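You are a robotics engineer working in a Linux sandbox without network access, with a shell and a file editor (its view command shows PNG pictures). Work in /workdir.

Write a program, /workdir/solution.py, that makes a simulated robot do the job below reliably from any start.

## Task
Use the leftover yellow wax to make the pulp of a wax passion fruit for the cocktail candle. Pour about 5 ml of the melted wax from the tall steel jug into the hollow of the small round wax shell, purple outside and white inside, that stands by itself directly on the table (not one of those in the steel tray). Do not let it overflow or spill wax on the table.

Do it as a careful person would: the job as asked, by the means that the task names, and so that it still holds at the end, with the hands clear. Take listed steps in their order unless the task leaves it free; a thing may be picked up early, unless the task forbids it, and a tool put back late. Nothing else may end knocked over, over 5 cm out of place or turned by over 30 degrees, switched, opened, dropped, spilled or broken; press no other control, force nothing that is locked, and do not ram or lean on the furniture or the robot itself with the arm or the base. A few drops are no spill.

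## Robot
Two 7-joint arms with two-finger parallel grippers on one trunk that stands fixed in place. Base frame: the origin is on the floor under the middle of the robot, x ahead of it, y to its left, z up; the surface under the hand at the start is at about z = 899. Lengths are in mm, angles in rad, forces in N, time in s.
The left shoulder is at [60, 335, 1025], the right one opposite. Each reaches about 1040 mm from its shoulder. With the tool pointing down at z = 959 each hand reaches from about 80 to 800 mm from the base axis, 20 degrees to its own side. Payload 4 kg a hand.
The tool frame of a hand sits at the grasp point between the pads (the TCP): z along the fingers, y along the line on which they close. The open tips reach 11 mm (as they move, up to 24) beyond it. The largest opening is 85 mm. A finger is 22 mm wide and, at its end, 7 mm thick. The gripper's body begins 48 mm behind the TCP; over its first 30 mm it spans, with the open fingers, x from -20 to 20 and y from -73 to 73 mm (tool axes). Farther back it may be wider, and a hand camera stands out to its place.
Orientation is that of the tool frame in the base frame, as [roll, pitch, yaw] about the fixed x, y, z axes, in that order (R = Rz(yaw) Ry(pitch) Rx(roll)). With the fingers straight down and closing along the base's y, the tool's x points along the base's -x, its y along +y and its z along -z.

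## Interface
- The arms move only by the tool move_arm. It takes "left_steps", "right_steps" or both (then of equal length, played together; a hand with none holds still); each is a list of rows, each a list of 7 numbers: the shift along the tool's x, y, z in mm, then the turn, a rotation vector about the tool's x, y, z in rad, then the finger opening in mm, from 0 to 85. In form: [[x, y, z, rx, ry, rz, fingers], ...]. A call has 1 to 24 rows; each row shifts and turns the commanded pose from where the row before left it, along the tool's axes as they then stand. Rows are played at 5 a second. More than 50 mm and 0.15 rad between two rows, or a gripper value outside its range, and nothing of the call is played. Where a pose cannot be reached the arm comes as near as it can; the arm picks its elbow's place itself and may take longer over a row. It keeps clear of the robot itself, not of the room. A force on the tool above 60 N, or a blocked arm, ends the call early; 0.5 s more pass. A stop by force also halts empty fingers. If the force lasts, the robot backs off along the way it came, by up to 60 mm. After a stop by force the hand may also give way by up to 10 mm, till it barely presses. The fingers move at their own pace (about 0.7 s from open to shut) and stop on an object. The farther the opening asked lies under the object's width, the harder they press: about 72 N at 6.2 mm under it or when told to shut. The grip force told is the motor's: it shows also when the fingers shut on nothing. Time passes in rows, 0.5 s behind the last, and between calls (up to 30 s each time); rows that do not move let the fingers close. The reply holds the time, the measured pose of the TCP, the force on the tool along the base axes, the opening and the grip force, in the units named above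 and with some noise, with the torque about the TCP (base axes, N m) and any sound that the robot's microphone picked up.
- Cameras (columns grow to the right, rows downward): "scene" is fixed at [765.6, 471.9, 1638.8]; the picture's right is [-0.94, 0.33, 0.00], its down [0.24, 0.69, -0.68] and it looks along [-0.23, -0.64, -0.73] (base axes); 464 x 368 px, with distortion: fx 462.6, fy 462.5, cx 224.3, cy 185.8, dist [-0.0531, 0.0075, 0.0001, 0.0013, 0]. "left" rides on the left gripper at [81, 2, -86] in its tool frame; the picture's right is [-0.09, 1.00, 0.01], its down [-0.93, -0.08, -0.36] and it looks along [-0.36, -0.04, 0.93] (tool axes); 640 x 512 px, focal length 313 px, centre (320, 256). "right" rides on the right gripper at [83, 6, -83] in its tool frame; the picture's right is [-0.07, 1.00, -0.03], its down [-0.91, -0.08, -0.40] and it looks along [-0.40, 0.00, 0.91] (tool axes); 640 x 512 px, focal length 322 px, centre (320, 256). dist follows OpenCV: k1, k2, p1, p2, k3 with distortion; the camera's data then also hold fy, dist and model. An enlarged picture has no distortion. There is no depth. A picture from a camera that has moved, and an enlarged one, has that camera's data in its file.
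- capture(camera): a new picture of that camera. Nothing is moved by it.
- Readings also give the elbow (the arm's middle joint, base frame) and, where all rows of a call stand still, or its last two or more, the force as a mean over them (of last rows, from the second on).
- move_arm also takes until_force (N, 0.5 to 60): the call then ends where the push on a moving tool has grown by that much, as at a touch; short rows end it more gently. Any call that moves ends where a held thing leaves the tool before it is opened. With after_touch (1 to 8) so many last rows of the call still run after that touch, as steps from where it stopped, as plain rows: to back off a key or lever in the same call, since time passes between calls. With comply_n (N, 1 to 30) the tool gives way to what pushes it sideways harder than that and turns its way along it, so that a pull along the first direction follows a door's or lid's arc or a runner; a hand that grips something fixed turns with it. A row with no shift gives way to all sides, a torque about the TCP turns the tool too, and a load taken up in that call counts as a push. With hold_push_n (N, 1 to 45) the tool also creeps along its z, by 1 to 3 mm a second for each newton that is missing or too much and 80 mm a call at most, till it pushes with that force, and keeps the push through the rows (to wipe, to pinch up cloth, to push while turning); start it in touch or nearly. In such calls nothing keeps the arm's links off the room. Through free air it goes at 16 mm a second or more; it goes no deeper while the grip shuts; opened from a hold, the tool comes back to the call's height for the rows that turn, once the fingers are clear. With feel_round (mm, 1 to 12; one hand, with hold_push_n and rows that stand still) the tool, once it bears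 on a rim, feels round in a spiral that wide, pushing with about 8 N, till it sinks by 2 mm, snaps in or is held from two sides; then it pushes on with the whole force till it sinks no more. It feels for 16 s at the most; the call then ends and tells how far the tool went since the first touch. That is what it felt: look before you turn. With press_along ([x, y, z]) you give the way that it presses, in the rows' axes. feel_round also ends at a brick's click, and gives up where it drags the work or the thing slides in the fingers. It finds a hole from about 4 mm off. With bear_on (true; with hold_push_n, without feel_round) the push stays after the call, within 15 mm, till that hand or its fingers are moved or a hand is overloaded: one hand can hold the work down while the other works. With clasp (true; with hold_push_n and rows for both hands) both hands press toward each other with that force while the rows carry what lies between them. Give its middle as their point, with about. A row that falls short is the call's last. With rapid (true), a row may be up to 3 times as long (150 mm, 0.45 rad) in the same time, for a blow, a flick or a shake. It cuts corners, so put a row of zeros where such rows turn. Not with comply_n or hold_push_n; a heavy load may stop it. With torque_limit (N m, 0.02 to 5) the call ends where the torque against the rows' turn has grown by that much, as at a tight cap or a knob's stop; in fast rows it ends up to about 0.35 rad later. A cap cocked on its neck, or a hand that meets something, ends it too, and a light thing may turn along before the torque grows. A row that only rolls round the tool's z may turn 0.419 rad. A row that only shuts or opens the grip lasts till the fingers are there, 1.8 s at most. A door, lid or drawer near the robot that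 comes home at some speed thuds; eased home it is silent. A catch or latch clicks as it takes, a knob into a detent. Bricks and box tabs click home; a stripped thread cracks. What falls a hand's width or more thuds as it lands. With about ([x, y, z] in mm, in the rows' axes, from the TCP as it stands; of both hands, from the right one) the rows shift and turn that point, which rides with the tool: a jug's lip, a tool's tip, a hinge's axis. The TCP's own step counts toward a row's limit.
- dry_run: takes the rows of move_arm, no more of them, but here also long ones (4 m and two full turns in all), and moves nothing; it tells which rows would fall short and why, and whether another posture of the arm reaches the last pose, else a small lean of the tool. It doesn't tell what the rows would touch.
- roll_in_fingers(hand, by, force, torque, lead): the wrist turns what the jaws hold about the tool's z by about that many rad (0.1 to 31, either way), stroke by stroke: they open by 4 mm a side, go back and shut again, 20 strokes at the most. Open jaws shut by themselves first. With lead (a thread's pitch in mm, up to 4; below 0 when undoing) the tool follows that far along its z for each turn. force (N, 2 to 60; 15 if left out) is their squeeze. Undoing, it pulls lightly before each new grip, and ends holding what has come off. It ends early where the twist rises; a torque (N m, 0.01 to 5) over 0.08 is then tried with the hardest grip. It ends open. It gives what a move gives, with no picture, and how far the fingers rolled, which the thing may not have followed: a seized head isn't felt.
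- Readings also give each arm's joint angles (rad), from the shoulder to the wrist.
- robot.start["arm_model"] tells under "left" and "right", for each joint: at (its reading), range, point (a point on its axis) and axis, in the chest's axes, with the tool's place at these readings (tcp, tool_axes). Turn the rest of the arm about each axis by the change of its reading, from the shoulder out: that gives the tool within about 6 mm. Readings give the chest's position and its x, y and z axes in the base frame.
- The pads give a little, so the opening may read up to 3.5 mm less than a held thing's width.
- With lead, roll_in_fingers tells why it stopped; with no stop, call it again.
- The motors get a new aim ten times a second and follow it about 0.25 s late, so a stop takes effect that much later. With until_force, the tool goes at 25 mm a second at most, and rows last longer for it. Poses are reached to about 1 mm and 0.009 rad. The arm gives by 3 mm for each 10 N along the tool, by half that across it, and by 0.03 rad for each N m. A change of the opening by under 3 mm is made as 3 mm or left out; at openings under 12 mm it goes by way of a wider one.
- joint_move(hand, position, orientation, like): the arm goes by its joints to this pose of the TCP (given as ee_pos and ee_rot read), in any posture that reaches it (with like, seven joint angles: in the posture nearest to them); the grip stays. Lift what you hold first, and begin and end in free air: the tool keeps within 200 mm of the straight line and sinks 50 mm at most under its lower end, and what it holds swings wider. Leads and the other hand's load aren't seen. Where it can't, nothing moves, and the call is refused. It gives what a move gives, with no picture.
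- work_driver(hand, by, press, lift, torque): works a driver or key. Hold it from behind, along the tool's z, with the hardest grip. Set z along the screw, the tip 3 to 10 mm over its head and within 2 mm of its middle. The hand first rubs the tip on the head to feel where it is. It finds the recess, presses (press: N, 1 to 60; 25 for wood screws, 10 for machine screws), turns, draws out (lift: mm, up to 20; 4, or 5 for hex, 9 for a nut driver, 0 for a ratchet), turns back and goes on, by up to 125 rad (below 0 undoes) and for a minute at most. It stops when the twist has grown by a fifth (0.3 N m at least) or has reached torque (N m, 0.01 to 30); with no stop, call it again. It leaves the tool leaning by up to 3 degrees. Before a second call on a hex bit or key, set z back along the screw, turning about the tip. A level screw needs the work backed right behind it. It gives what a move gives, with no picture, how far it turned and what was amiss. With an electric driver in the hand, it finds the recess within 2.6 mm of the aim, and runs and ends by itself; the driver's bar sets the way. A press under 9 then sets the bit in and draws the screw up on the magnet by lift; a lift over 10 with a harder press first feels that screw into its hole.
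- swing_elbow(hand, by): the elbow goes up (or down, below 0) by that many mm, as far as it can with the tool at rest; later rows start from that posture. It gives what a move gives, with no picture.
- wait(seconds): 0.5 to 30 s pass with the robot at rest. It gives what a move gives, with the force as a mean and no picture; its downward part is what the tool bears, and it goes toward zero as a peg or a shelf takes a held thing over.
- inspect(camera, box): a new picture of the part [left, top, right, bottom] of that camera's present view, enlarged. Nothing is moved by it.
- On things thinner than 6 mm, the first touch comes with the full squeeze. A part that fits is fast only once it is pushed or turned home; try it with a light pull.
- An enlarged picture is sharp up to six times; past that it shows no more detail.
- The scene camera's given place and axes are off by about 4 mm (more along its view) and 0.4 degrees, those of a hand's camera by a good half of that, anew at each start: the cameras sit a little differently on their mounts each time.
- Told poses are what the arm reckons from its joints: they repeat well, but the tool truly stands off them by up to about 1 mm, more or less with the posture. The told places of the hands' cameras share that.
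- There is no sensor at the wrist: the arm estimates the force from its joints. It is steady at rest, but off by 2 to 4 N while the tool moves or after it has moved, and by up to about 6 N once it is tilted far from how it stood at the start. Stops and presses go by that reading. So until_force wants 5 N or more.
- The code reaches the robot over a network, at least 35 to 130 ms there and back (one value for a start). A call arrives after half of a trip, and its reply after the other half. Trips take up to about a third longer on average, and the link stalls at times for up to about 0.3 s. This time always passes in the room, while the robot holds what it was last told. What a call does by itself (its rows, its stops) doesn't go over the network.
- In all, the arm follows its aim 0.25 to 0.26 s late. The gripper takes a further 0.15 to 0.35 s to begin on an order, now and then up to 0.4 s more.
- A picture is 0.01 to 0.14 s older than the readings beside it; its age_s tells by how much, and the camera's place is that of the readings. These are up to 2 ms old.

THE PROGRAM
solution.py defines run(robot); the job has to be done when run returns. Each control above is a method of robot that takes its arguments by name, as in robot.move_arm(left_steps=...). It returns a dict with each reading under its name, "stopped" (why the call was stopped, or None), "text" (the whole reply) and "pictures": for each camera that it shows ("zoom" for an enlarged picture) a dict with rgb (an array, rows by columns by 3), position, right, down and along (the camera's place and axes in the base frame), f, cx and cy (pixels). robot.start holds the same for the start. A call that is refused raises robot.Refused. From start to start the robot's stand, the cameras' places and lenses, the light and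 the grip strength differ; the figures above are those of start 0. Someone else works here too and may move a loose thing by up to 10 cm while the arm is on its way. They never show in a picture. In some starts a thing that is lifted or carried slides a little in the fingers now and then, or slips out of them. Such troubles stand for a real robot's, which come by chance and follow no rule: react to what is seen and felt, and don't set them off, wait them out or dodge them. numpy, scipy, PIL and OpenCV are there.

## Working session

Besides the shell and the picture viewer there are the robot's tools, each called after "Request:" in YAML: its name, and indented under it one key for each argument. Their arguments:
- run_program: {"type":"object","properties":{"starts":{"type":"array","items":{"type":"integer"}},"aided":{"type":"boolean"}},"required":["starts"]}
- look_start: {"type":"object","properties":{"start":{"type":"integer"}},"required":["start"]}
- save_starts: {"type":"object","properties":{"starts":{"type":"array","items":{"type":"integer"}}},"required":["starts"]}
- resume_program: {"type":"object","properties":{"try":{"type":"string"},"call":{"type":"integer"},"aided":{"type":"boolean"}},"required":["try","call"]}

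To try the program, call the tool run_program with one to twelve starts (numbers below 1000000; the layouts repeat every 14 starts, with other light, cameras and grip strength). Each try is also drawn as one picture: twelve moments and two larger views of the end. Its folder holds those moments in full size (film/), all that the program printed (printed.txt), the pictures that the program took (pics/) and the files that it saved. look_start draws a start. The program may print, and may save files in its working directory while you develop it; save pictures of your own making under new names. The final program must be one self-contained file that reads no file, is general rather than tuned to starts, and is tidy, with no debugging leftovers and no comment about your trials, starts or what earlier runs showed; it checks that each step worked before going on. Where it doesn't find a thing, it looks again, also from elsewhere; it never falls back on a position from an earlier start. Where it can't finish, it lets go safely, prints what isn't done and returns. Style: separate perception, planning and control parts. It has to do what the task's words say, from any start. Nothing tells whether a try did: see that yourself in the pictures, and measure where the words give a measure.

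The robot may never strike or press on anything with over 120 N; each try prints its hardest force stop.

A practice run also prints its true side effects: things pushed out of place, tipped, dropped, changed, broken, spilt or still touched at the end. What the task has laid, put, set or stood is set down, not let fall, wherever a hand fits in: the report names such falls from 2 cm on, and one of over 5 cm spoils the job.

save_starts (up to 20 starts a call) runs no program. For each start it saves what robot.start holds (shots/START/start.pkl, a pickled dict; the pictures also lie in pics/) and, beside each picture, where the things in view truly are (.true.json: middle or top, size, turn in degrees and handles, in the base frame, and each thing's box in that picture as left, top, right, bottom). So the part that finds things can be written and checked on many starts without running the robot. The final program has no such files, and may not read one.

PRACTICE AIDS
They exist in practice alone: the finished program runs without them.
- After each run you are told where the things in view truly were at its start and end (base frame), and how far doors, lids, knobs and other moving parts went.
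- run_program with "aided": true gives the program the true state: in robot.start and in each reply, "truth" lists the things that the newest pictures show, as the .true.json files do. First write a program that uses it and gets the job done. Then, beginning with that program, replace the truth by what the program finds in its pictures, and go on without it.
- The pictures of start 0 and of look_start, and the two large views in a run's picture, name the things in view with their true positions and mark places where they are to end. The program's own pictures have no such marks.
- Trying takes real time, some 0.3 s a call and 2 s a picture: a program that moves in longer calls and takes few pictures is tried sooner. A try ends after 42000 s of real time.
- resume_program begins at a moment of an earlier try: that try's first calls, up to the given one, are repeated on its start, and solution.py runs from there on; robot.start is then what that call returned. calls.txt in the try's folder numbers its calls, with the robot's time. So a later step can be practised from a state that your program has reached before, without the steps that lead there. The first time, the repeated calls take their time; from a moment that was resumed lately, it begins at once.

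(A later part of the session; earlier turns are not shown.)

```bash
cd /workdir; mkdir -p dev; cat > dev/base.py <<'EOF'
import time, pickle
import numpy as np, cv2
from scipy.spatial.transform import Rotation as Rot, Slerp

def unit(v):
    v=np.asarray(v,float); return v/np.linalg.norm(v)
def pose_of(rep,hand):
    return np.array(rep[hand+'_ee_pos'],float), Rot.from_euler('xyz',rep[hand+'_ee_rot']).as_matrix()
def tool_R(yaw,pitch,up=True):
    """tool z heading yaw, pitched down by pitch; camera up if up"""
    z=np.array([np.cos(yaw)*np.cos(pitch),np.sin(yaw)*np.cos(pitch),-np.sin(pitch)])
    x=np.array([np.cos(yaw)*np.sin(pitch),np.sin(yaw)*np.sin(pitch),np.cos(pitch)])
    if not up: x=-x
    return np.column_stack([x,np.cross(z,x),z])
def project(p,X):
    d=np.asarray(X,float)-p['position']
    z=d@p['along']; x=d@p['right']/z; y=d@p['down']/z
    if p.get('dist') is not None:
        k1,k2,p1,p2,k3=p['dist']; r=x*x+y*y; s=1+k1*r+k2*r*r+k3*r**3
        x,y=x*s+2*p1*x*y+p2*(r+2*x*x), y*s+p1*(r+2*y*y)+2*p2*x*y
    return np.stack([p['cx']+p['f']*x,p['cy']+p.get('fy',p['f'])*y],-1)
class Arm:
    def __init__(s,robot,hand):
        s.robot=robot; s.hand=hand; s.p,s.R=pose_of(robot.start,hand); s.grip=85.; s.last=robot.start
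    def rows(s,poses):
        p,R=s.p,s.R; out=[]
        for q,Q in poses:
            out.append([*map(float,R.T@(q-p)),*map(float,Rot.from_matrix(R.T@Q).as_rotvec()),float(s.grip)]); p,R=q,Q
        return out
    def follow(s,poses,**kw):
        for i in range(0,len(poses),24):
            part=poses[i:i+24]
            s.last=s.robot.move_arm(**{s.hand+'_steps':s.rows(part)},**kw)
            s.p,s.R=part[-1]
            if s.last['stopped']:
                print('STOPPED',s.last['stopped']); s.p,s.R=pose_of(s.last,s.hand); break
        return s.last
    def line(s,p,R=None,step=40,turn=0.13):
        R=s.R if R is None else R; p=np.asarray(p,float)
        rv=Rot.from_matrix(s.R.T@R).as_rotvec()
        n=int(max(1,np.ceil(np.linalg.norm(p-s.p)/step),np.ceil(np.linalg.norm(rv)/turn)))
        return [(s.p+(p-s.p)*k/n,s.R@Rot.from_rotvec(rv*k/n).as_matrix()) for k in range(1,n+1)]
    def go(s,p,R=None,step=40,turn=0.13,**kw):
        return s.follow(s.line(p,R,step,turn),**kw)
    def jmove(s,p,R,like=None):
        kw={} if like is None else {'like':list(map(float,like))}
        s.last=s.robot.joint_move(hand=s.hand,position=list(map(float,p)),orientation=list(map(float,Rot.from_matrix(R).as_euler('xyz'))),**kw)
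        s.p,s.R=np.asarray(p,float),R
        return s.last
    def err(s):
        p,R=pose_of(s.last,s.hand)
        return np.round(p-s.p,1),np.round(Rot.from_matrix(R@s.R.T).as_rotvec(),4)
LOG=[]
def keep(name,rep,key=None):
    for k in rep['pictures']:
        if key and k!=key: continue
        p=dict(rep['pictures'][k]); p['name']=name; p['cam']=k; p['truth']=rep.get('truth')
        p['read']={a:b for a,b in rep.items() if a not in('pictures','truth','arm_model')}
        LOG.append(p)
    return LOG[-1]
def dump():
    pickle.dump(LOG,open('log.pkl','wb'))
def zoom(robot,cam,pic,X,rad,name):
    c=project(pic,X); d=(np.asarray(X)-pic['position'])@pic['along']; r=rad*pic['f']/d
    h,w=pic['rgb'].shape[:2]
    box=[int(max(0,c[0]-r)),int(max(0,c[1]-r)),int(min(w,c[0]+r)),int(min(h,c[1]+r))]
    try:
        rep=robot.inspect(camera=cam,box=box)
    except robot.Refused as e:
        print('refused',box,e); return None
    return keep(name,rep,'zoom')
def thing(rep,name):
    t=rep['truth']
    if isinstance(t,dict): t=t['things']
    for a in t:
        if a['name']==name: return a
EOF
cat > dev/ex1.py <<'EOF'
def run(robot):
    S=robot.start
    print(S['truth'])
    jug=thing(S,'steel pouring jug'); sh=thing(S,'wax fruit shell')
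    J=np.array(jug['centre']); H=np.array(jug['handles'][0]); yaw=np.radians(jug['yaw']); C=np.array(sh['centre'])
    sc=S['pictures']['scene']
    t=time.time()
    z=zoom(robot,'scene',sc,J,110,'scene_jug'); print(time.time()-t,{k:v for k,v in z.items() if k not in('rgb',)},z['rgb'].shape)
    z=zoom(robot,'scene',sc,C,40,'scene_shell'); print(z['rgb'].shape,z['f'])
    R=Arm(robot,'right'); L=Arm(robot,'left')
    def look(arm,name):
        p=keep(name,robot.capture(camera=arm.hand))
        zoom(robot,arm.hand,p,J,100,name+'_jug'); zoom(robot,arm.hand,p,C,35,name+'_shell')
    t=time.time()
    r=R.go([450,-180,1250]); print(time.time()-t,r['text'],list(r.keys()),list(r['pictures'].keys()),R.err())
    Q=tool_R(yaw,np.radians(67))
    r=R.jmove(J+[0,0,280]-Q@[83,6,-83],Q); print(r['text'],R.err())
    look(R,'top')
    Q=tool_R(yaw,np.radians(30))
    r=R.go(H-Q[:,2]*150+[0,0,60],Q); print(r['text'],R.err())
    r=R.go(H-Q[:,2]*100,Q); print(r['text'],R.err())
    look(R,'pre')
    r=R.go(H-Q[:,2]*200,Q)
    # side view by left
    y2=yaw-np.pi/2
    Q=tool_R(y2,np.radians(0))
    r=L.go([400,250,1200])
    r=L.jmove(J-Q[:,2]*250+[0,0,150],Q); print(r['text'],L.err())
    look(L,'side_hi')
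    r=L.go(J-Q[:,2]*220+[0,0,10],Q); print(r['text'],L.err())
    look(L,'side')
    dump()
EOF
cat dev/base.py dev/ex1.py > solution.py
```

```text
(no output)
```

Request:
run_program:
  starts: [0]
  aided: true

```text
start 0: the program crashed; ended at 16 s after 15 calls; force stops 0; side effects: none; picture: runs/002_start0/film.png
truly, at the start (base frame, mm): steel pouring jug middle [689.0, -47.0, 977.0], turned 52.0 degrees; wax fruit shell middle [800.0, 28.0, 910.0], turned -103.0 degrees; cardboard wick holder middle [785.0, 199.0, 1066.0], turned -130.0 degrees; kitchen scale tare button middle [603.0, 412.0, 918.0], slid to -0.0 (shut 0.0, open 2.0); cocktail glass candle middle [782.0, 200.0, 1002.0], turned -130.0 degrees; waxy teaspoon middle [649.0, -209.0, 905.0], turned 34.0 degrees
truly, at the end (base frame, mm): steel pouring jug middle [689.0, -47.0, 977.0], turned 52.0 degrees; wax fruit shell middle [800.0, 28.0, 910.0], turned -103.0 degrees; waxy teaspoon middle [649.0, -209.0, 905.0], turned 34.0 degrees; trivet middle [544.0, -532.0, 909.0], turned -85.0 degrees; kitchen scale tare button middle [603.0, 412.0, 918.0], slid to -0.0 (shut 0.0, open 2.0); garland stem middle [902.0, -310.0, 925.0], turned to 0.6 degrees (shut 0.0, open 70.0); cardboard wick holder middle [785.0, 199.0, 1066.0], turned -130.0 degrees; garland stem middle [916.0, -241.0, 931.0], turned to 0.0 degrees (shut 0.0, open 70.0); garland stem middle [919.0, -159.0, 925.0], turned to 0.2 degrees (shut 0.0, open 70.0); dial thermometer middle [757.0, -608.0, 1006.0], turned -89.0 degrees; cocktail glass candle middle [782.0, 200.0, 1002.0], turned -130.0 degrees; garland stem middle [910.0, -401.0, 932.0], turned to 0.0 degrees (shut 0.0, open 70.0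)
truly, parts that move: kitchen scale tare button slides from 0 (shut) to 2 (open) mm: -0 at the start, -0 to -0 on the way, -0 at the end; garland stem turns from 0 (shut) to 70 (open) degrees: 0 at the start, 0 to 0 on the way, 0 at the end; garland stem turns from 0 (shut) to 70 (open) degrees: 0.2 at the start, 0.2 to 0.2 on the way, 0.2 at the end; garland stem turns from 0 (shut) to 70 (open) degrees: 0 at the start, 0 to 0 on the way, 0 at the end; garland stem turns from 0 (shut) to 70 (open) degrees: 0 at the start, 0 to 0 on the way, 0 at the end; garland stem turns from 0 (shut) to 70 (open) degrees: 0.6 at the start, 0.6 to 0.6 on the way, 0.6 at the end; garland stem turns from 0 (shut) to 70 (open) degrees: 0.5 at the start, 0.5 to 0.5 on the way, 0.5 at the end; garland stem turns from 0 (shut) to 70 (open) degrees: 0 at the start, 0 to 0 on the way, 0 at the end
, 1431.9]
right_ee_pos: [564.6, -206.8, 1134.1]
right_ee_rot: [3.141, -1.051, 0.904]
right_wrist_force: [-1.4, 2.1, 3.4]
right_moment: [-0.46, 0.01, -0.18]
right_gripper_width: 85.3
right_grasp_force: 0.1
right_joint angles: [-0.393, 0.183, -0.159, 1.892, -1.222, 0.967, 1.852]
right_elbow: [128.1, -364.0, 1439.0]
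right joints allow a turn about the tool's z of: [4.887, -1.222]
chest position: [-0.1, 0.1, 1025.1]
chest axes: [[1.0, 0.0, 0.0], [0.0, 1.0, 0.0], [0.0, 0.0, 1.0]] (array([-0.4, -0.4,  0.1]), array([ 0.0028, -0.0026, -0.0041]))
clock: 12.3
left_ee_pos: [430.3, 162.3, 1130.6]
left_ee_rot: [3.142, 0.002, 3.141]
left_wrist_force: [0.1, -0.3, -0.3]
left_moment: [-0.01, 0.02, -0.1]
left_gripper_width: 85.3
left_grasp_force: 0.0
left_joint angles: [0.005, 0.267, -0.578, 1.321, 0.145, 1.593, 2.58]
left_elbow: [168.1, 335.9, 1431.9]
right_ee_pos: [591.6, -172.0, 1048.4]
right_ee_rot: [-3.138, -1.049, 0.903]
right_wrist_force: [-2.0, 1.0, 3.8]
right_moment: [-0.56, 0.0, -0.04]
right_gripper_width: 85.3
right_grasp_force: 0.0
right_joint angles: [-0.318, 0.361, -0.222, 1.981, -1.447, 0.78, 2.15]
right_elbow: [198.1, -381.0, 1419.1]
right joints allow a turn about the tool's z of: [5.061, -0.873]
chest position: [-0.1, 0.1, 1025.1]
chest axes: [[1.0, 0.0, 0.0], [0.0, 1.0, 0.0], [0.0, 0.0, 1.0]] (array([-0.1,  0.2, -0.6]), array([ 0.0025,  0.0003, -0.0015]))
Traceback (most recent call last):
  File "solution.py", line 104, in run
    r=L.jmove(J-Q[:,2]*250+[0,0,150],Q); print(r['text'],L.err())
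  File "solution.py", line 47, in jmove
    s.last=s.robot.joint_move(hand=s.hand,position=list(map(float,p)),orientation=list(map(float,Rot.from_matrix(R).as_euler('xyz'))),**kw)
           ~~~~~~~~~~~~~~~~~~^^^^^^^^^^^^^^^^^^^^^^^^^^^^^^^^^^^^^^^^^^^^^^^^^^^^^^^^^^^^^^^^^^^^^^^^^^^^^^^^^^^^^^^^^^^^^^^^^^^^^^^^^^^^^^
Refused: it found no way there; nothing moved
```

```bash
cd /workdir; ls -R runs/002_start0; cat runs/002_start0/calls.txt; head -c 7000 runs/002_start0/printed.txt
```

```text
runs/002_start0:
calls.txt
film
film.png
pics
printed.txt
solution.py

runs/002_start0/film:
00_0s.png
01_0s.png
02_9s.png
03_9s.png
04_9s.png
05_9s.png
06_14s.png
07_14s.png
08_14s.png
09_14s.png
10_16s.png
11_16s.png

runs/002_start0/pics:
000_left.json
000_left.png
000_right.json
000_right.png
000_scene.json
000_scene.png
001_zoom.json
001_zoom.png
002_zoom.json
002_zoom.png
006_right.json
006_right.png
007_zoom.json
007_zoom.png
008_zoom.json
008_zoom.png
011_right.json
011_right.png
012_zoom.json
012_zoom.png
013_zoom.json
013_zoom.png
1 0.1 s inspect
2 0.2 s inspect
3 1.7 s move_arm
4 8.5 s joint_move
5 8.7 s capture
6 8.8 s inspect
7 9.0 s inspect
8 11.1 s move_arm
9 12.3 s move_arm
10 12.5 s capture
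11 12.7 s inspect
12 12.8 s inspect
13 14.1 s move_arm
14 15.5 s move_arm
[{'name': 'steel pouring jug', 'centre': [689.0, -47.0, 977.0], 'size': [148.0, 104.0, 155.0], 'yaw': 52.0, 'tilt': 0, 'foot_top_z': [899.0, 1054.0], 'handles': [[645.0, -104.0, 999.0]]}, {'name': 'wax fruit shell', 'centre': [800.0, 28.0, 910.0], 'size': [43.0, 43.0, 21.0], 'yaw': -103.0, 'tilt': 0, 'foot_top_z': [899.0, 920.0]}, {'name': 'cardboard wick holder', 'centre': [785.0, 199.0, 1066.0], 'size': [125.0, 38.0, 2.0], 'yaw': -130.0, 'tilt': 0, 'foot_top_z': [1065.0, 1067.0]}, {'name': 'kitchen scale tare button', 'centre': [603.0, 412.0, 918.0], 'handles': [[603.0, 412.0, 920.0]], 'moves': 'slides', 'axis': [0.0, 0.0, -1.0], 'now': -0.0, 'shut_open': [0.0, 2.0]}, {'name': 'cocktail glass candle', 'centre': [782.0, 200.0, 1002.0], 'size': [97.0, 96.0, 205.0], 'yaw': -130.0, 'tilt': 0, 'foot_top_z': [899.0, 1105.0]}, {'name': 'waxy teaspoon', 'centre': [649.0, -209.0, 905.0], 'size': [147.0, 31.0, 13.0], 'yaw': 34.0, 'tilt': 0, 'foot_top_z': [899.0, 912.0], 'handles': [[628.0, -223.0, 907.0]]}]
0.4795651435852051 {'position': array([ 765.6,  471.9, 1638.8]), 'right': array([-0.9429,  0.3332,  0.    ]), 'down': array([ 0.2434,  0.6887, -0.683 ]), 'along': array([-0.2276, -0.644 , -0.7304]), 'f': 1408.0, 'cx': 404.6, 'cy': 60.4, 'age_s': 0.108, 'name': 'scene_jug', 'cam': 'zoom', 'truth': [{'name': 'steel pouring jug', 'centre': [689.0, -47.0, 977.0], 'size': [148.0, 104.0, 155.0], 'yaw': 52.0, 'tilt': 0, 'foot_top_z': [899.0, 1054.0], 'handles': [[645.0, -104.0, 999.0]]}, {'name': 'wax fruit shell', 'centre': [800.0, 28.0, 910.0], 'size': [43.0, 43.0, 21.0], 'yaw': -103.0, 'tilt': 0, 'foot_top_z': [899.0, 920.0]}, {'name': 'cardboard wick holder', 'centre': [785.0, 199.0, 1066.0], 'size': [125.0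, 38.0, 2.0], 'yaw': -130.0, 'tilt': 0, 'foot_top_z': [1065.0, 1067.0]}, {'name': 'kitchen scale tare button', 'centre': [603.0, 412.0, 918.0], 'handles': [[603.0, 412.0, 920.0]], 'moves': 'slides', 'axis': [0.0, 0.0, -1.0], 'now': -0.0, 'shut_open': [0.0, 2.0]}, {'name': 'cocktail glass candle', 'centre': [782.0, 200.0, 1002.0], 'size': [97.0, 96.0, 205.0], 'yaw': -130.0, 'tilt': 0, 'foot_top_z': [899.0, 1105.0]}, {'name': 'waxy teaspoon', 'centre': [649.0, -209.0, 905.0], 'size': [147.0, 31.0, 13.0], 'yaw': 34.0, 'tilt': 0, 'foot_top_z': [899.0, 912.0], 'handles': [[628.0, -223.0, 907.0]]}], 'read': {'stopped': None, 'text': '3.04 times; it has an f, cx and cy of its own', '3.04 times; it has an f, cx and cy of its own': ''}} (374, 464, 3)
(374, 464, 3) 3691.2
0.9092333316802979 clock: 1.7
left_ee_pos: [430.2, 162.3, 1130.6]
left_ee_rot: [3.142, 0.002, 3.141]
left_wrist_force: [-0.3, 0.5, -0.6]
left_moment: [-0.05, -0.05, -0.02]
left_gripper_width: 85.3
left_grasp_force: 0.0
left_joint angles: [0.005, 0.267, -0.578, 1.321, 0.145, 1.593, 2.58]
left_elbow: [167.1, 336.1, 1432.0]
right_ee_pos: [449.7, -180.6, 1249.9]
right_ee_rot: [3.14, -0.003, -3.142]
right_wrist_force: [0.4, -0.9, 0.6]
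right_moment: [-0.05, -0.06, -0.03]
right_gripper_width: 85.3
right_grasp_force: 0.0
right_joint angles: [0.335, 0.328, -0.045, 0.796, 0.012, 2.021, 2.768]
right_elbow: [190.0, -290.8, 1423.0]
right joints allow a turn about the tool's z of: [5.934, -0.349]
chest position: [-0.1, 0.1, 1025.1]
chest axes: [[1.0, 0.0, 0.0], [0.0, 1.0, 0.0], [0.0, 0.0, 1.0]] ['stopped', 'text', 'clock', 'left_ee_pos', 'left_ee_rot', 'left_wrist_force', 'left_moment', 'left_gripper_width', 'left_grasp_force', 'left_joint angles', 'left_elbow', 'right_ee_pos', 'right_ee_rot', 'right_wrist_force', 'right_moment', 'right_gripper_width', 'right_grasp_force', 'right_joint angles', 'right_elbow', "right joints allow a turn about the tool's z of", 'chest position', 'chest axes', 'truth', 'pictures'] [] (array([-0.3, -0.6, -0.1]), array([ 0.001, -0.   , -0.   ]))
clock: 8.5
left_ee_pos: [430.4, 162.3, 1130.6]
left_ee_rot: [3.142, 0.002, 3.141]
left_wrist_force: [0.6, 0.5, 0.9]
left_moment: [-0.06, 0.09, -0.04]
left_gripper_width: 85.3
left_grasp_force: 0.1
left_joint angles: [0.005, 0.267, -0.578, 1.321, 0.145, 1.593, 2.58]
left_elbow: [168.1, 335.9, 1431.9]
right_ee_pos: [657.2, -77.9, 1148.8]
right_ee_rot: [3.142, -0.402, 0.904]
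right_wrist_force: [-0.9, 0.6, 2.4]
right_moment: [-0.32, -0.15, 0.06]
right_gripper_width: 85.3
right_grasp_force: 0.1
right_joint angles: [0.407, 0.599, 0.288, 0.785, -0.422, 1.464, 0.693]
right_elbow: [281.9, -241.0, 1371.0]
chest position: [-0.1, 0.1, 1025.1]
chest axes: [[1.0, 0.0, 0.0], [0.0, 1.0, 0.0], [0.0, 0.0, 1.0]] (array([-0. ,  0.1,  0.6]), array([ 0.0007, -0.0001, -0.0034]))
clock: 11.1
left_ee_pos: [430.3, 162.3, 1130.6]
left_ee_rot: [3.142, 0.0, 3.141]
left_wrist_force: [1.0, 0.1, 0.5]
left_moment: [-0.06, 0.16, -0.06]
left_gripper_width: 85.3
left_grasp_force: 0.1
left_joint angles: [0.003, 0.267, -0.578, 1.321, 0.145, 1.593, 2.58]
left_elbow: [168.1, 335.9, 1431.9]
right_ee_pos: [564.6, -206.8, 1134.1]
right_ee_rot: [3.141, -1.051, 0.904]
right_wrist_force: [-1.4, 2.1, 3.4]
right_moment: [-0.46, 0.01, -0.18]
right_gripper_width: 85.3
right_grasp_force: 0.1
right_joint angles: [-0.393, 0.183, -0.159, 1.892, -1.222, 0.967, 1.852]
right_elbow: [128.1, -364.0, 1439.0]
right joints allow a turn about the tool's z of: [4.887, -1.222]
chest position: [-0.1, 0.1, 1025.1]
chest axes: [[1.0, 0.0, 0.0], [0.0, 1.0, 0.0], [0.0, 0.0, 1.0]] (array([-0.4, -0.4,  0.1]), array([ 0.0028, -0.0026, -0.0041]))
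clock: 12.3
left_ee_pos: [430.3, 162.3, 1130.6]
left_ee_rot: [3.142, 0.002, 3.141]
left_wrist_force: [0.1, -0.3, -0.3]
left_moment: [-0.01, 0.02, -0.1]
left_gripper_width: 85.3
left_grasp_force: 0.0
left_joint angles: [0.005, 0.267, -0.578, 1.321, 0.145, 1.593, 2.58]
left_elbow: [168.1, 335.9, 1431.9]
right_ee_pos: [591.6, -172.0, 1048.4]
right_ee_rot: [-3.138, -1.049, 0.903]
right_wrist_force: [-2.0, 1.0, 3.8]
right_moment: [-0.56, 0.0, -0.04]
right_gripper_width: 85.3
right_grasp_force: 0.0
right_joint angles: [-0.318, 0.361, -0.222, 1.981, -1.447, 0.78, 2.15]
right_elbow: [198.1, -381.0, 1419.1]
right joints allow a turn about the tool's z of: [5.061, -0.873]
chest position: [-0.1, 0.1, 1025.1]
chest axes: [[1.0, 0.0, 0.0], [0.0, 1.0, 0.0], [0.0, 0.0, 1.0]] (array([-0.1,  0.2, -0.6]), array([ 0.0025,  0.0003, -0.0015]))
Traceback (most recent call last):
  File "solution.py", line 104, in run
    r=L.jmove(J-Q[:,2]*250+[0,0,150],Q); print(r['text'],L.err())
  File "solution.py", line 47, in jmove
    s.last=s.robot.joint_move(hand=s.hand,position=list(map(float,p)),orientation=list(map(float,Rot.from_matrix(R).as_euler('xyz'))),**kw)
           ~~~~~~~~~~~~~~~~~~^^^^^^^^^^^
```

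View /workdir/runs/002_start0/film.png

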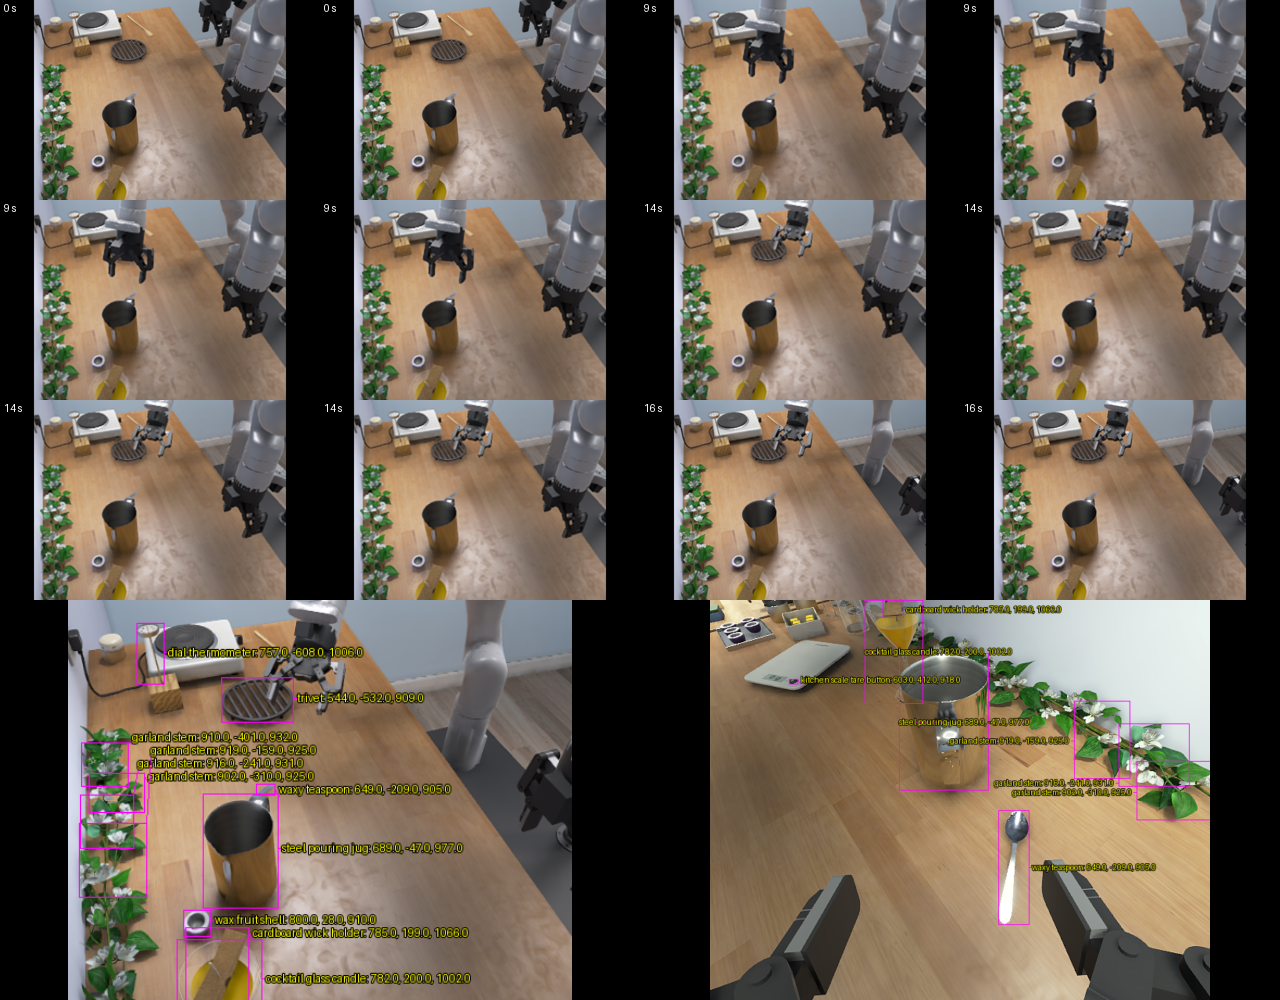

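```bash
cd /workdir; cat > dev/mont.py <<'EOF'
import sys,cv2,numpy as np,os
def mont(ims,cols,w=None,labels=None):
    if w: ims=[cv2.resize(i,(w,int(i.shape[0]*w/i.shape[1])),interpolation=cv2.INTER_AREA if w<i.shape[1] else cv2.INTER_CUBIC) for i in ims]
    H=max(i.shape[0] for i in ims); W=max(i.shape[1] for i in ims)
    rows=(len(ims)+cols-1)//cols
    out=np.zeros((rows*H,cols*W,3),np.uint8)
    for k,i in enumerate(ims):
        out[k//cols*H:k//cols*H+i.shape[0],k%cols*W:k%cols*W+i.shape[1]]=i
        if labels: cv2.putText(out,labels[k],(k%cols*W+3,k//cols*H+14),0,0.45,(0,0,255),1)
    return out
if __name__=='__main__':
    out,cols,w=sys.argv[1],int(sys.argv[2]),int(sys.argv[3]); fs=sys.argv[4:]
    cv2.imwrite(out,mont([cv2.imread(f) for f in fs],cols,w,[os.path.basename(f)[:-4] for f in fs]))
EOF
P=runs/002_start0/pics; python3 dev/mont.py view/a.png 3 560 $P/006_right.png $P/007_zoom.png $P/008_zoom.png $P/011_right.png $P/012_zoom.png $P/001_zoom.png $P/002_zoom.png; cat $P/007_zoom.json $P/008_zoom.json; python3 -c "
import cv2
print(cv2.imread('$P/008_zoom.png').shape)"
```

```text
{"position": [688.2, -46.5, 1256.1], "right": [0.7361, -0.6768, 0.0039], "down": [-0.6768, -0.736, 0.0136], "along": [-0.0063, -0.0127, -0.9999], "f": 716.6, "cx": 321.1, "cy": 267.1, "age_s": 0.126}{"position": [688.2, -46.5, 1256.2], "right": [0.7361, -0.6768, 0.004], "down": [-0.6768, -0.736, 0.0135], "along": [-0.0062, -0.0127, -0.9999], "f": 2497.3, "cx": 102.8, "cy": 1241.2, "age_s": 0.123}(512, 640, 3)
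```

View /workdir/view/a.png

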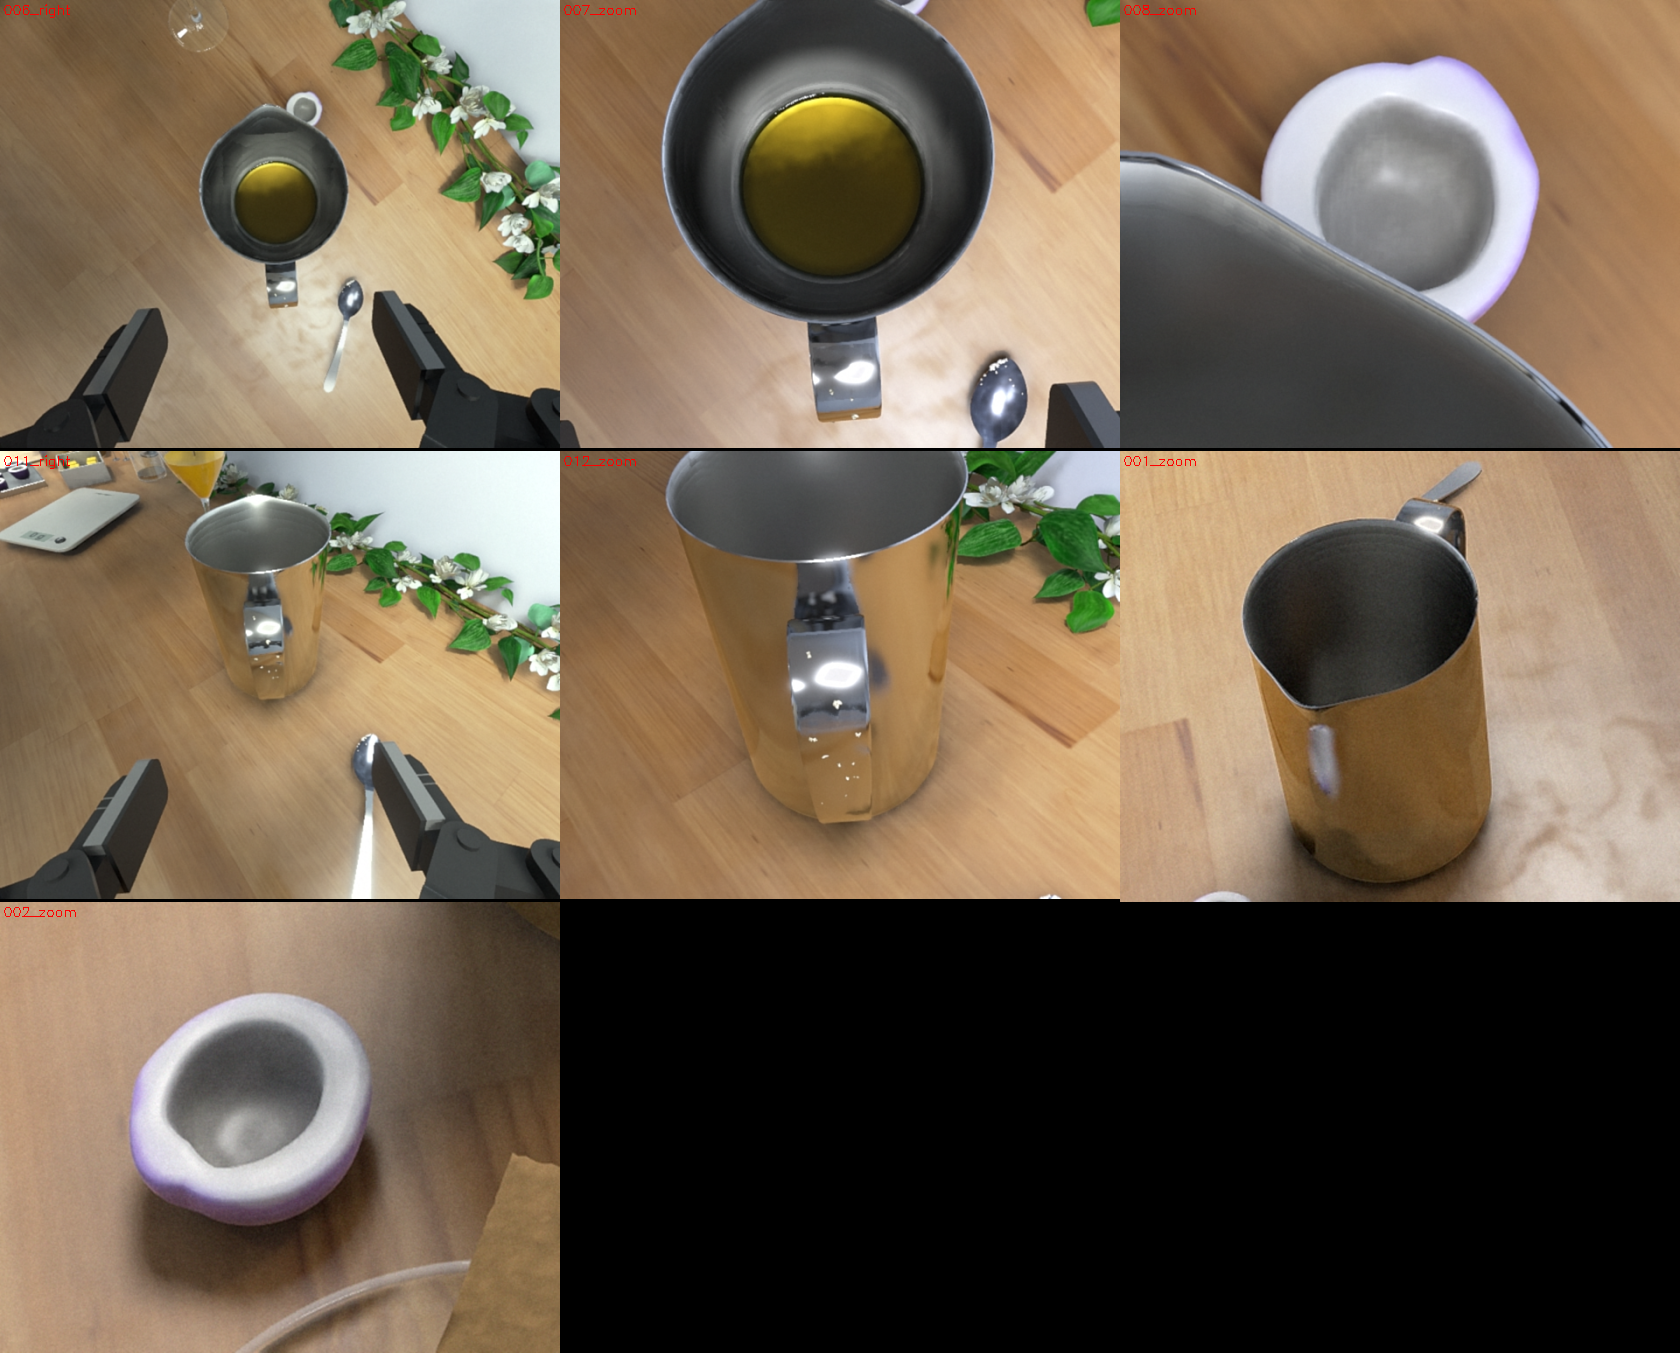

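```bash
cd /workdir; cat >> dev/base.py <<'EOF'
def cam_mount(rep,hand):
    p,R=pose_of(rep,hand); c=rep['pictures'][hand]
    return R.T@(c['position']-p), R.T@np.column_stack([c['right'],c['down'],c['along']])
def view_pose(mount,target,yaw,pitch,dist,up=True):
    V=tool_R(yaw,pitch,up)
    along=V[:,2]; down=-V[:,0]; right=np.cross(down,along)
    R=np.column_stack([right,down,along])@mount[1].T
    R=Rot.from_matrix(R).as_matrix()
    return np.asarray(target)-along*dist-R@mount[0],R
def joints(a): return a.last[a.hand+'_joint angles']
EOF
cat > dev/ex2.py <<'EOF'
def run(robot):
    S=robot.start
    jug=thing(S,'steel pouring jug'); sh=thing(S,'wax fruit shell')
    J=np.array(jug['centre']); H=np.array(jug['handles'][0]); yaw=np.radians(jug['yaw']); C=np.array(sh['centre'])
    R=Arm(robot,'right'); L=Arm(robot,'left')
    mR=cam_mount(S,'right'); mL=cam_mount(S,'left')
    D=np.radians
    def look(arm,name,X,rad):
        p=keep(name,robot.capture(camera=arm.hand))
        zoom(robot,arm.hand,p,X,rad,name+'_z')
        print(name,joints(arm),arm.err())
    try:
        R.go([450,-180,1230])
        R.jmove(*view_pose(mR,J,yaw,D(90),300)); look(R,'jtop',J,125)
        R.go(*view_pose(mR,J,yaw,D(60),320)); look(R,'j60',J,125)
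        R.go(*view_pose(mR,J,yaw-D(50),D(60),320)); look(R,'j60b',J,125)
        R.go(*view_pose(mR,C,D(0),D(90),330)); look(R,'stop',C,28)
        R.go(*view_pose(mR,C,D(0),D(70),350)); look(R,'s70',C,28)
        R.go(*view_pose(mR,C,D(80),D(70),350)); look(R,'s70b',C,28)
        R.go(*view_pose(mR,C,D(90),D(45),330)); look(R,'s45',C,28)
        R.go(*view_pose(mR,C,D(90),D(30),330)); look(R,'s30',C,28)
        R.go(R.p+[0,0,200])
        R.go([450,-350,1200],tool_R(D(40),D(60)))
        L.go([420,200,1200])
        L.jmove(*view_pose(mL,J,yaw-D(90),D(45),330)); look(L,'jside45',J,125)
        L.go(*view_pose(mL,J,yaw-D(90),D(25),280)); look(L,'jside25',J,110)
        L.go(L.p+[0,0,-35]); look(L,'jside15',J,110)
        L.go(L.p+[0,0,70]);
        L.go(*view_pose(mL,C,D(-25),D(45),300)); look(L,'sl45',C,28)
        L.go(*view_pose(mL,C,D(-25),D(28),350)); look(L,'sl28',C,28)
    finally:
        dump()
EOF
cat dev/base.py dev/ex2.py > solution.py
```

```text
(no output)
```

Request:
run_program:
  starts: [0,3]
  aided: true

```text
start 0: the program ran to its end; ended at 55 s after 44 calls; force stops 0; side effects: none; picture: runs/003_start0/film.png
truly, at the start (base frame, mm): steel pouring jug middle [689.0, -47.0, 977.0], turned 52.0 degrees; wax fruit shell middle [800.0, 28.0, 910.0], turned -103.0 degrees; cardboard wick holder middle [785.0, 199.0, 1066.0], turned -130.0 degrees; kitchen scale tare button middle [603.0, 412.0, 918.0], slid to -0.0 (shut 0.0, open 2.0); cocktail glass candle middle [782.0, 200.0, 1002.0], turned -130.0 degrees; waxy teaspoon middle [649.0, -209.0, 905.0], turned 34.0 degrees
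truly, at the end (base frame, mm): steel pouring jug middle [689.0, -47.0, 977.0], turned 52.0 degrees; wax fruit shell middle [800.0, 28.0, 910.0], turned -103.0 degrees; cocktail glass candle middle [782.0, 200.0, 1002.0], turned -130.0 degrees; cardboard wick holder middle [785.0, 199.0, 1066.0], turned -130.0 degrees; trivet middle [544.0, -532.0, 909.0], turned -85.0 degrees; waxy teaspoon middle [649.0, -209.0, 905.0], turned 34.0 degrees; garland stem middle [930.0, 163.0, 926.0], turned to 0.5 degrees (shut 0.0, open 70.0); garland stem middle [933.0, 75.0, 929.0], turned to 0.0 degrees (shut 0.0, open 70.0); silk flower garland middle [920.0, -6.0, 925.0], turned -93.0 degrees; garland stem middle [946.0, 248.0, 924.0], turned to 0.0 degrees (shut 0.0, open 70.0); garland stem middle [927.0, -86.0, 931.0], turned to 0.0 degrees (shut 0.0, open 70.0); garland stem middle [944.0, 349.0, 929.0], turned to -0.4 degrees (shut 0.0, open 70.0); dial thermometer middle [757.0, -608.0, 1006.0], turned -89.0 degrees; garland stem middle [919.0, -159.0, 925.0], turned to 0.2 degrees (shut 0.0, open 70.0)
truly, parts that move: kitchen scale tare button slides from 0 (shut) to 2 (open) mm: -0 at the start, -0 to -0 on the way, -0 at the end; garland stem turns from 0 (shut) to 70 (open) degrees: 0 at the start, 0 to 0 on the way, 0 at the end; garland stem turns from 0 (shut) to 70 (open) degrees: 0.2 at the start, 0.2 to 0.2 on the way, 0.2 at the end; garland stem turns from 0 (shut) to 70 (open) degrees: 0 at the start, 0 to 0 on the way, 0 at the end; garland stem turns from 0 (shut) to 70 (open) degrees: 0 at the start, 0 to 0 on the way, 0 at the end; garland stem turns from 0 (shut) to 70 (open) degrees: 0.6 at the start, 0.6 to 0.6 on the way, 0.6 at the end; garland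 stem turns from 0 (shut) to 70 (open) degrees: 0.5 at the start, 0.5 to 0.5 on the way, 0.5 at the end; garland stem turns from 0 (shut) to 70 (open) degrees: 0 at the start, 0 to 0 on the way, 0 at the end
jtop [0.37, 0.637, 0.305, 0.661, -0.487, 1.566, 0.768] (array([-0. , -0.2,  0.1]), array([ 0.0018, -0.0009,  0.0038]))
j60 [-0.033, 0.241, 0.059, 1.693, -1.056, 0.941, 1.627] (array([-0.2, -0. ,  0.3]), array([-0.0001,  0.0006, -0.0005]))
j60b [1.332, 0.157, 0.585, 1.822, 0.911, 0.616, -1.283] (array([ 0.4, -0.1,  0.2]), array([-0.0033,  0.0009, -0.0047]))
stop [0.572, 1.002, 0.175, 0.049, 0.045, 1.658, -0.414] (array([-25.8,  -9.6,   0.1]), array([ 0.0045, -0.0648,  0.005 ]))
s70 [1.025, 0.489, 0.461, 1.346, 0.386, 0.688, -0.817] (array([-24.6, -10.1,  -4.3]), array([ 0.0075, -0.0658,  0.0048]))
s70b [-0.096, 1.054, -1.002, 0.318, 0.173, 1.557, 1.208] (array([-24.8,  -8.8,   1.5]), array([ 0.0043, -0.0684,  0.0049]))
s45 [-0.157, 1.374, -1.169, 0.03, -0.003, 1.751, 1.566] (array([-23.8,   0.4,  13.2]), array([-0.0544, -0.0575, -0.0238]))
s30 [-0.246, 1.545, -1.278, 0.08, -0.129, 1.737, 1.721] (array([-21.8,  -3.2,  15.1]), array([-0.0533, -0.0586, -0.0261]))
jside45 [-0.644, 0.278, -1.15, 2.194, 0.22, -0.288, 0.003] (array([0. , 0.2, 0. ]), array([ 0.0043,  0.0037, -0.0006]))
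jside25 [-0.288, 0.953, -0.859, 2.449, 0.257, -1.333, 0.567] (array([-0.8, -0.3, -0.6]), array([ 0.0027,  0.    , -0.0036]))
jside15 [-0.251, 1.072, -0.789, 2.445, 0.332, -1.424, 0.613] (array([-0.4,  0. , -0.5]), array([ 0.0007, -0.0025, -0.0034]))
sl45 [-0.255, 0.609, -0.817, 2.105, -0.309, -0.625, 0.553] (array([ 0.1, -0.4,  0.1]), array([-0.0002, -0.0018, -0.    ]))
sl28 [-0.26, 0.934, -0.773, 2.452, 0.08, -1.443, 0.52] (array([-0.2, -0.1,  0.7]), array([0.0054, 0.0022, 0.0009]))

start 3: the program ran to its end; ended at 50 s after 44 calls; force stops 0; side effects: none; picture: runs/003_start3/film.png
truly, at the start (base frame, mm): steel pouring jug middle [650.0, 13.0, 971.0], turned 20.0 degrees; wax fruit shell middle [760.0, 100.0, 904.0], turned -97.0 degrees; waxy teaspoon middle [583.0, -131.0, 901.0], turned -37.0 degrees
truly, at the end (base frame, mm): steel pouring jug middle [650.0, 13.0, 971.0], turned 20.0 degrees; wax fruit shell middle [760.0, 100.0, 904.0], turned -97.0 degrees; cocktail glass candle middle [787.0, 208.0, 997.0], turned -123.0 degrees; cardboard wick holder middle [789.0, 207.0, 1060.0], turned -123.0 degrees; trivet middle [600.0, -447.0, 903.0], turned -45.0 degrees; garland stem middle [888.0, 242.0, 921.0], turned to 0.5 degrees (shut 0.0, open 70.0); garland stem middle [898.0, 154.0, 924.0], turned to 0.0 degrees (shut 0.0, open 70.0); waxy teaspoon middle [583.0, -131.0, 901.0], turned -37.0 degrees; silk flower garland middle [892.0, 72.0, 920.0], turned -88.0 degrees; garland stem middle [897.0, 329.0, 919.0], turned to 0.0 degrees (shut 0.0, open 70.0); garland stem middle [906.0, -8.0, 926.0], turned to 0.0 degrees (shut 0.0, open 70.0); garland stem middle [887.0, 430.0, 924.0], turned to -0.5 degrees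 (shut 0.0, open 70.0); dial thermometer middle [785.0, -542.0, 1001.0], turned -85.0 degrees; garland stem middle [905.0, -82.0, 920.0], turned to 0.2 degrees (shut 0.0, open 70.0); wooden stirring paddle middle [497.0, -710.0, 896.0], turned 113.0 degrees; thermometer stand middle [784.0, -544.0, 924.0], turned -85.0 degrees
truly, parts that move: garland stem turns from 0 (shut) to 70 (open) degrees: 0 at the start, 0 to 0 on the way, 0 at the end; garland stem turns from 0 (shut) to 70 (open) degrees: 0.2 at the start, 0.2 to 0.2 on the way, 0.2 at the end; garland stem turns from 0 (shut) to 70 (open) degrees: 0 at the start, 0 to 0 on the way, 0 at the end; garland stem turns from 0 (shut) to 70 (open) degrees: 0 at the start, 0 to 0 on the way, 0 at the end; garland stem turns from 0 (shut) to 70 (open) degrees: 0.5 at the start, 0.5 to 0.5 on the way, 0.5 at the end; garland stem turns from 0 (shut) to 70 (open) degrees: 0.6 at the start, 0.6 to 0.6 on the way, 0.6 at the end; garland stem turns from 0 (shut) to 70 (open) degrees: 0 at the start, 0 to 0 on the way, 0 at the end; garland stem turns from 0 (shut) to 70 (open) degrees: -0.5 at the start, -0.5 to -0.5 on the way, -0.5 at the end
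jtop [0.719, 0.552, 0.389, 0.829, -0.236, 1.393, -0.052] (array([-0.3,  0.6, -0.5]), array([-0.0033, -0.0017, -0.0001]))
j60 [1.189, 0.023, 0.511, 1.941, 0.6, 0.33, -0.768] (array([-0.3,  0.3,  0. ]), array([0.0006, 0.0015, 0.0038]))
j60b [1.503, 0.374, 0.66, 1.562, 0.71, 0.848, -1.401] (array([ -5.7, -51.6,   0. ]), array([0.0008, 0.0009, 0.3827]))
stop [0.646, 1.009, -0.482, 0.061, 0.565, 1.634, -0.29] (array([-44.3,   9.2,   0.4]), array([-0.0032, -0.0582,  0.3272]))
s70 [0.494, 0.445, -0.426, 1.408, 0.784, 0.682, -0.895] (array([-39. , -16.9,  -4.4]), array([ 0.001 , -0.0606,  0.3331]))
s70b [0.202, 1.133, -1.375, 0.03, 0.623, 1.719, 1.122] (array([-24.2,  31.9,   1.1]), array([ 0.0086, -0.0562,  0.1224]))
s45 [0.021, 1.386, -1.66, 0.021, 0.492, 1.744, 1.491] (array([-16.9,  41.9,   8.6]), array([-0.0326, -0.0574,  0.101 ]))
s30 [-0.082, 1.571, -1.772, 0.103, 0.363, 1.71, 1.641] (array([-11.9,  41.8,   9.6]), array([-0.029 , -0.0645,  0.1019]))
jside45 [-0.756, 0.634, -0.717, 1.768, -1.183, 0.969, 2.255] (array([0.2, 0.4, 0.5]), array([ 0.0021, -0.0013,  0.0008]))
jside25 [-0.869, 1.236, -0.976, 1.859, -1.265, 0.813, 2.808] (array([ 0.1, -0.1, -0.3]), array([-0.0028, -0.0014,  0.0068]))
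jside15 [-0.852, 1.304, -0.935, 1.836, -1.23, 0.824, 2.845] (array([-0.3, -0.4, -0.1]), array([ 0.    , -0.0007, -0.0031]))
sl45 [0.26, 0.503, 0.148, 2.349, -2.812, 1.052, 3.056] (array([-0. ,  0. ,  0.7]), array([-0.0009, -0.0004, -0.0053]))
sl28 [0.314, 0.756, 0.295, 2.532, -2.827, 1.67, 3.063] (array([ 25.7, -12. ,  10.4]), array([0.0465, 0.1064, 0.0019]))
```

```bash
cd /workdir; ls runs/003_start0; cat > dev/show.py <<'EOF'
import sys,pickle,cv2,re
sys.path.insert(0,'/workdir/dev')
from mont import mont
L=pickle.load(open(sys.argv[1]+'/log.pkl','rb'))
L=[p for p in L if re.search(sys.argv[2],p['name'])]
cv2.imwrite('/workdir/view/a.png',mont([p['rgb'][:,:,::-1].copy() for p in L],int(sys.argv[3]),int(sys.argv[4]),[p['name'] for p in L]))
EOF
python3 dev/show.py runs/003_start0 _z 4 460
```

```text
calls.txt
film
film.png
log.pkl
pics
printed.txt
solution.py
```

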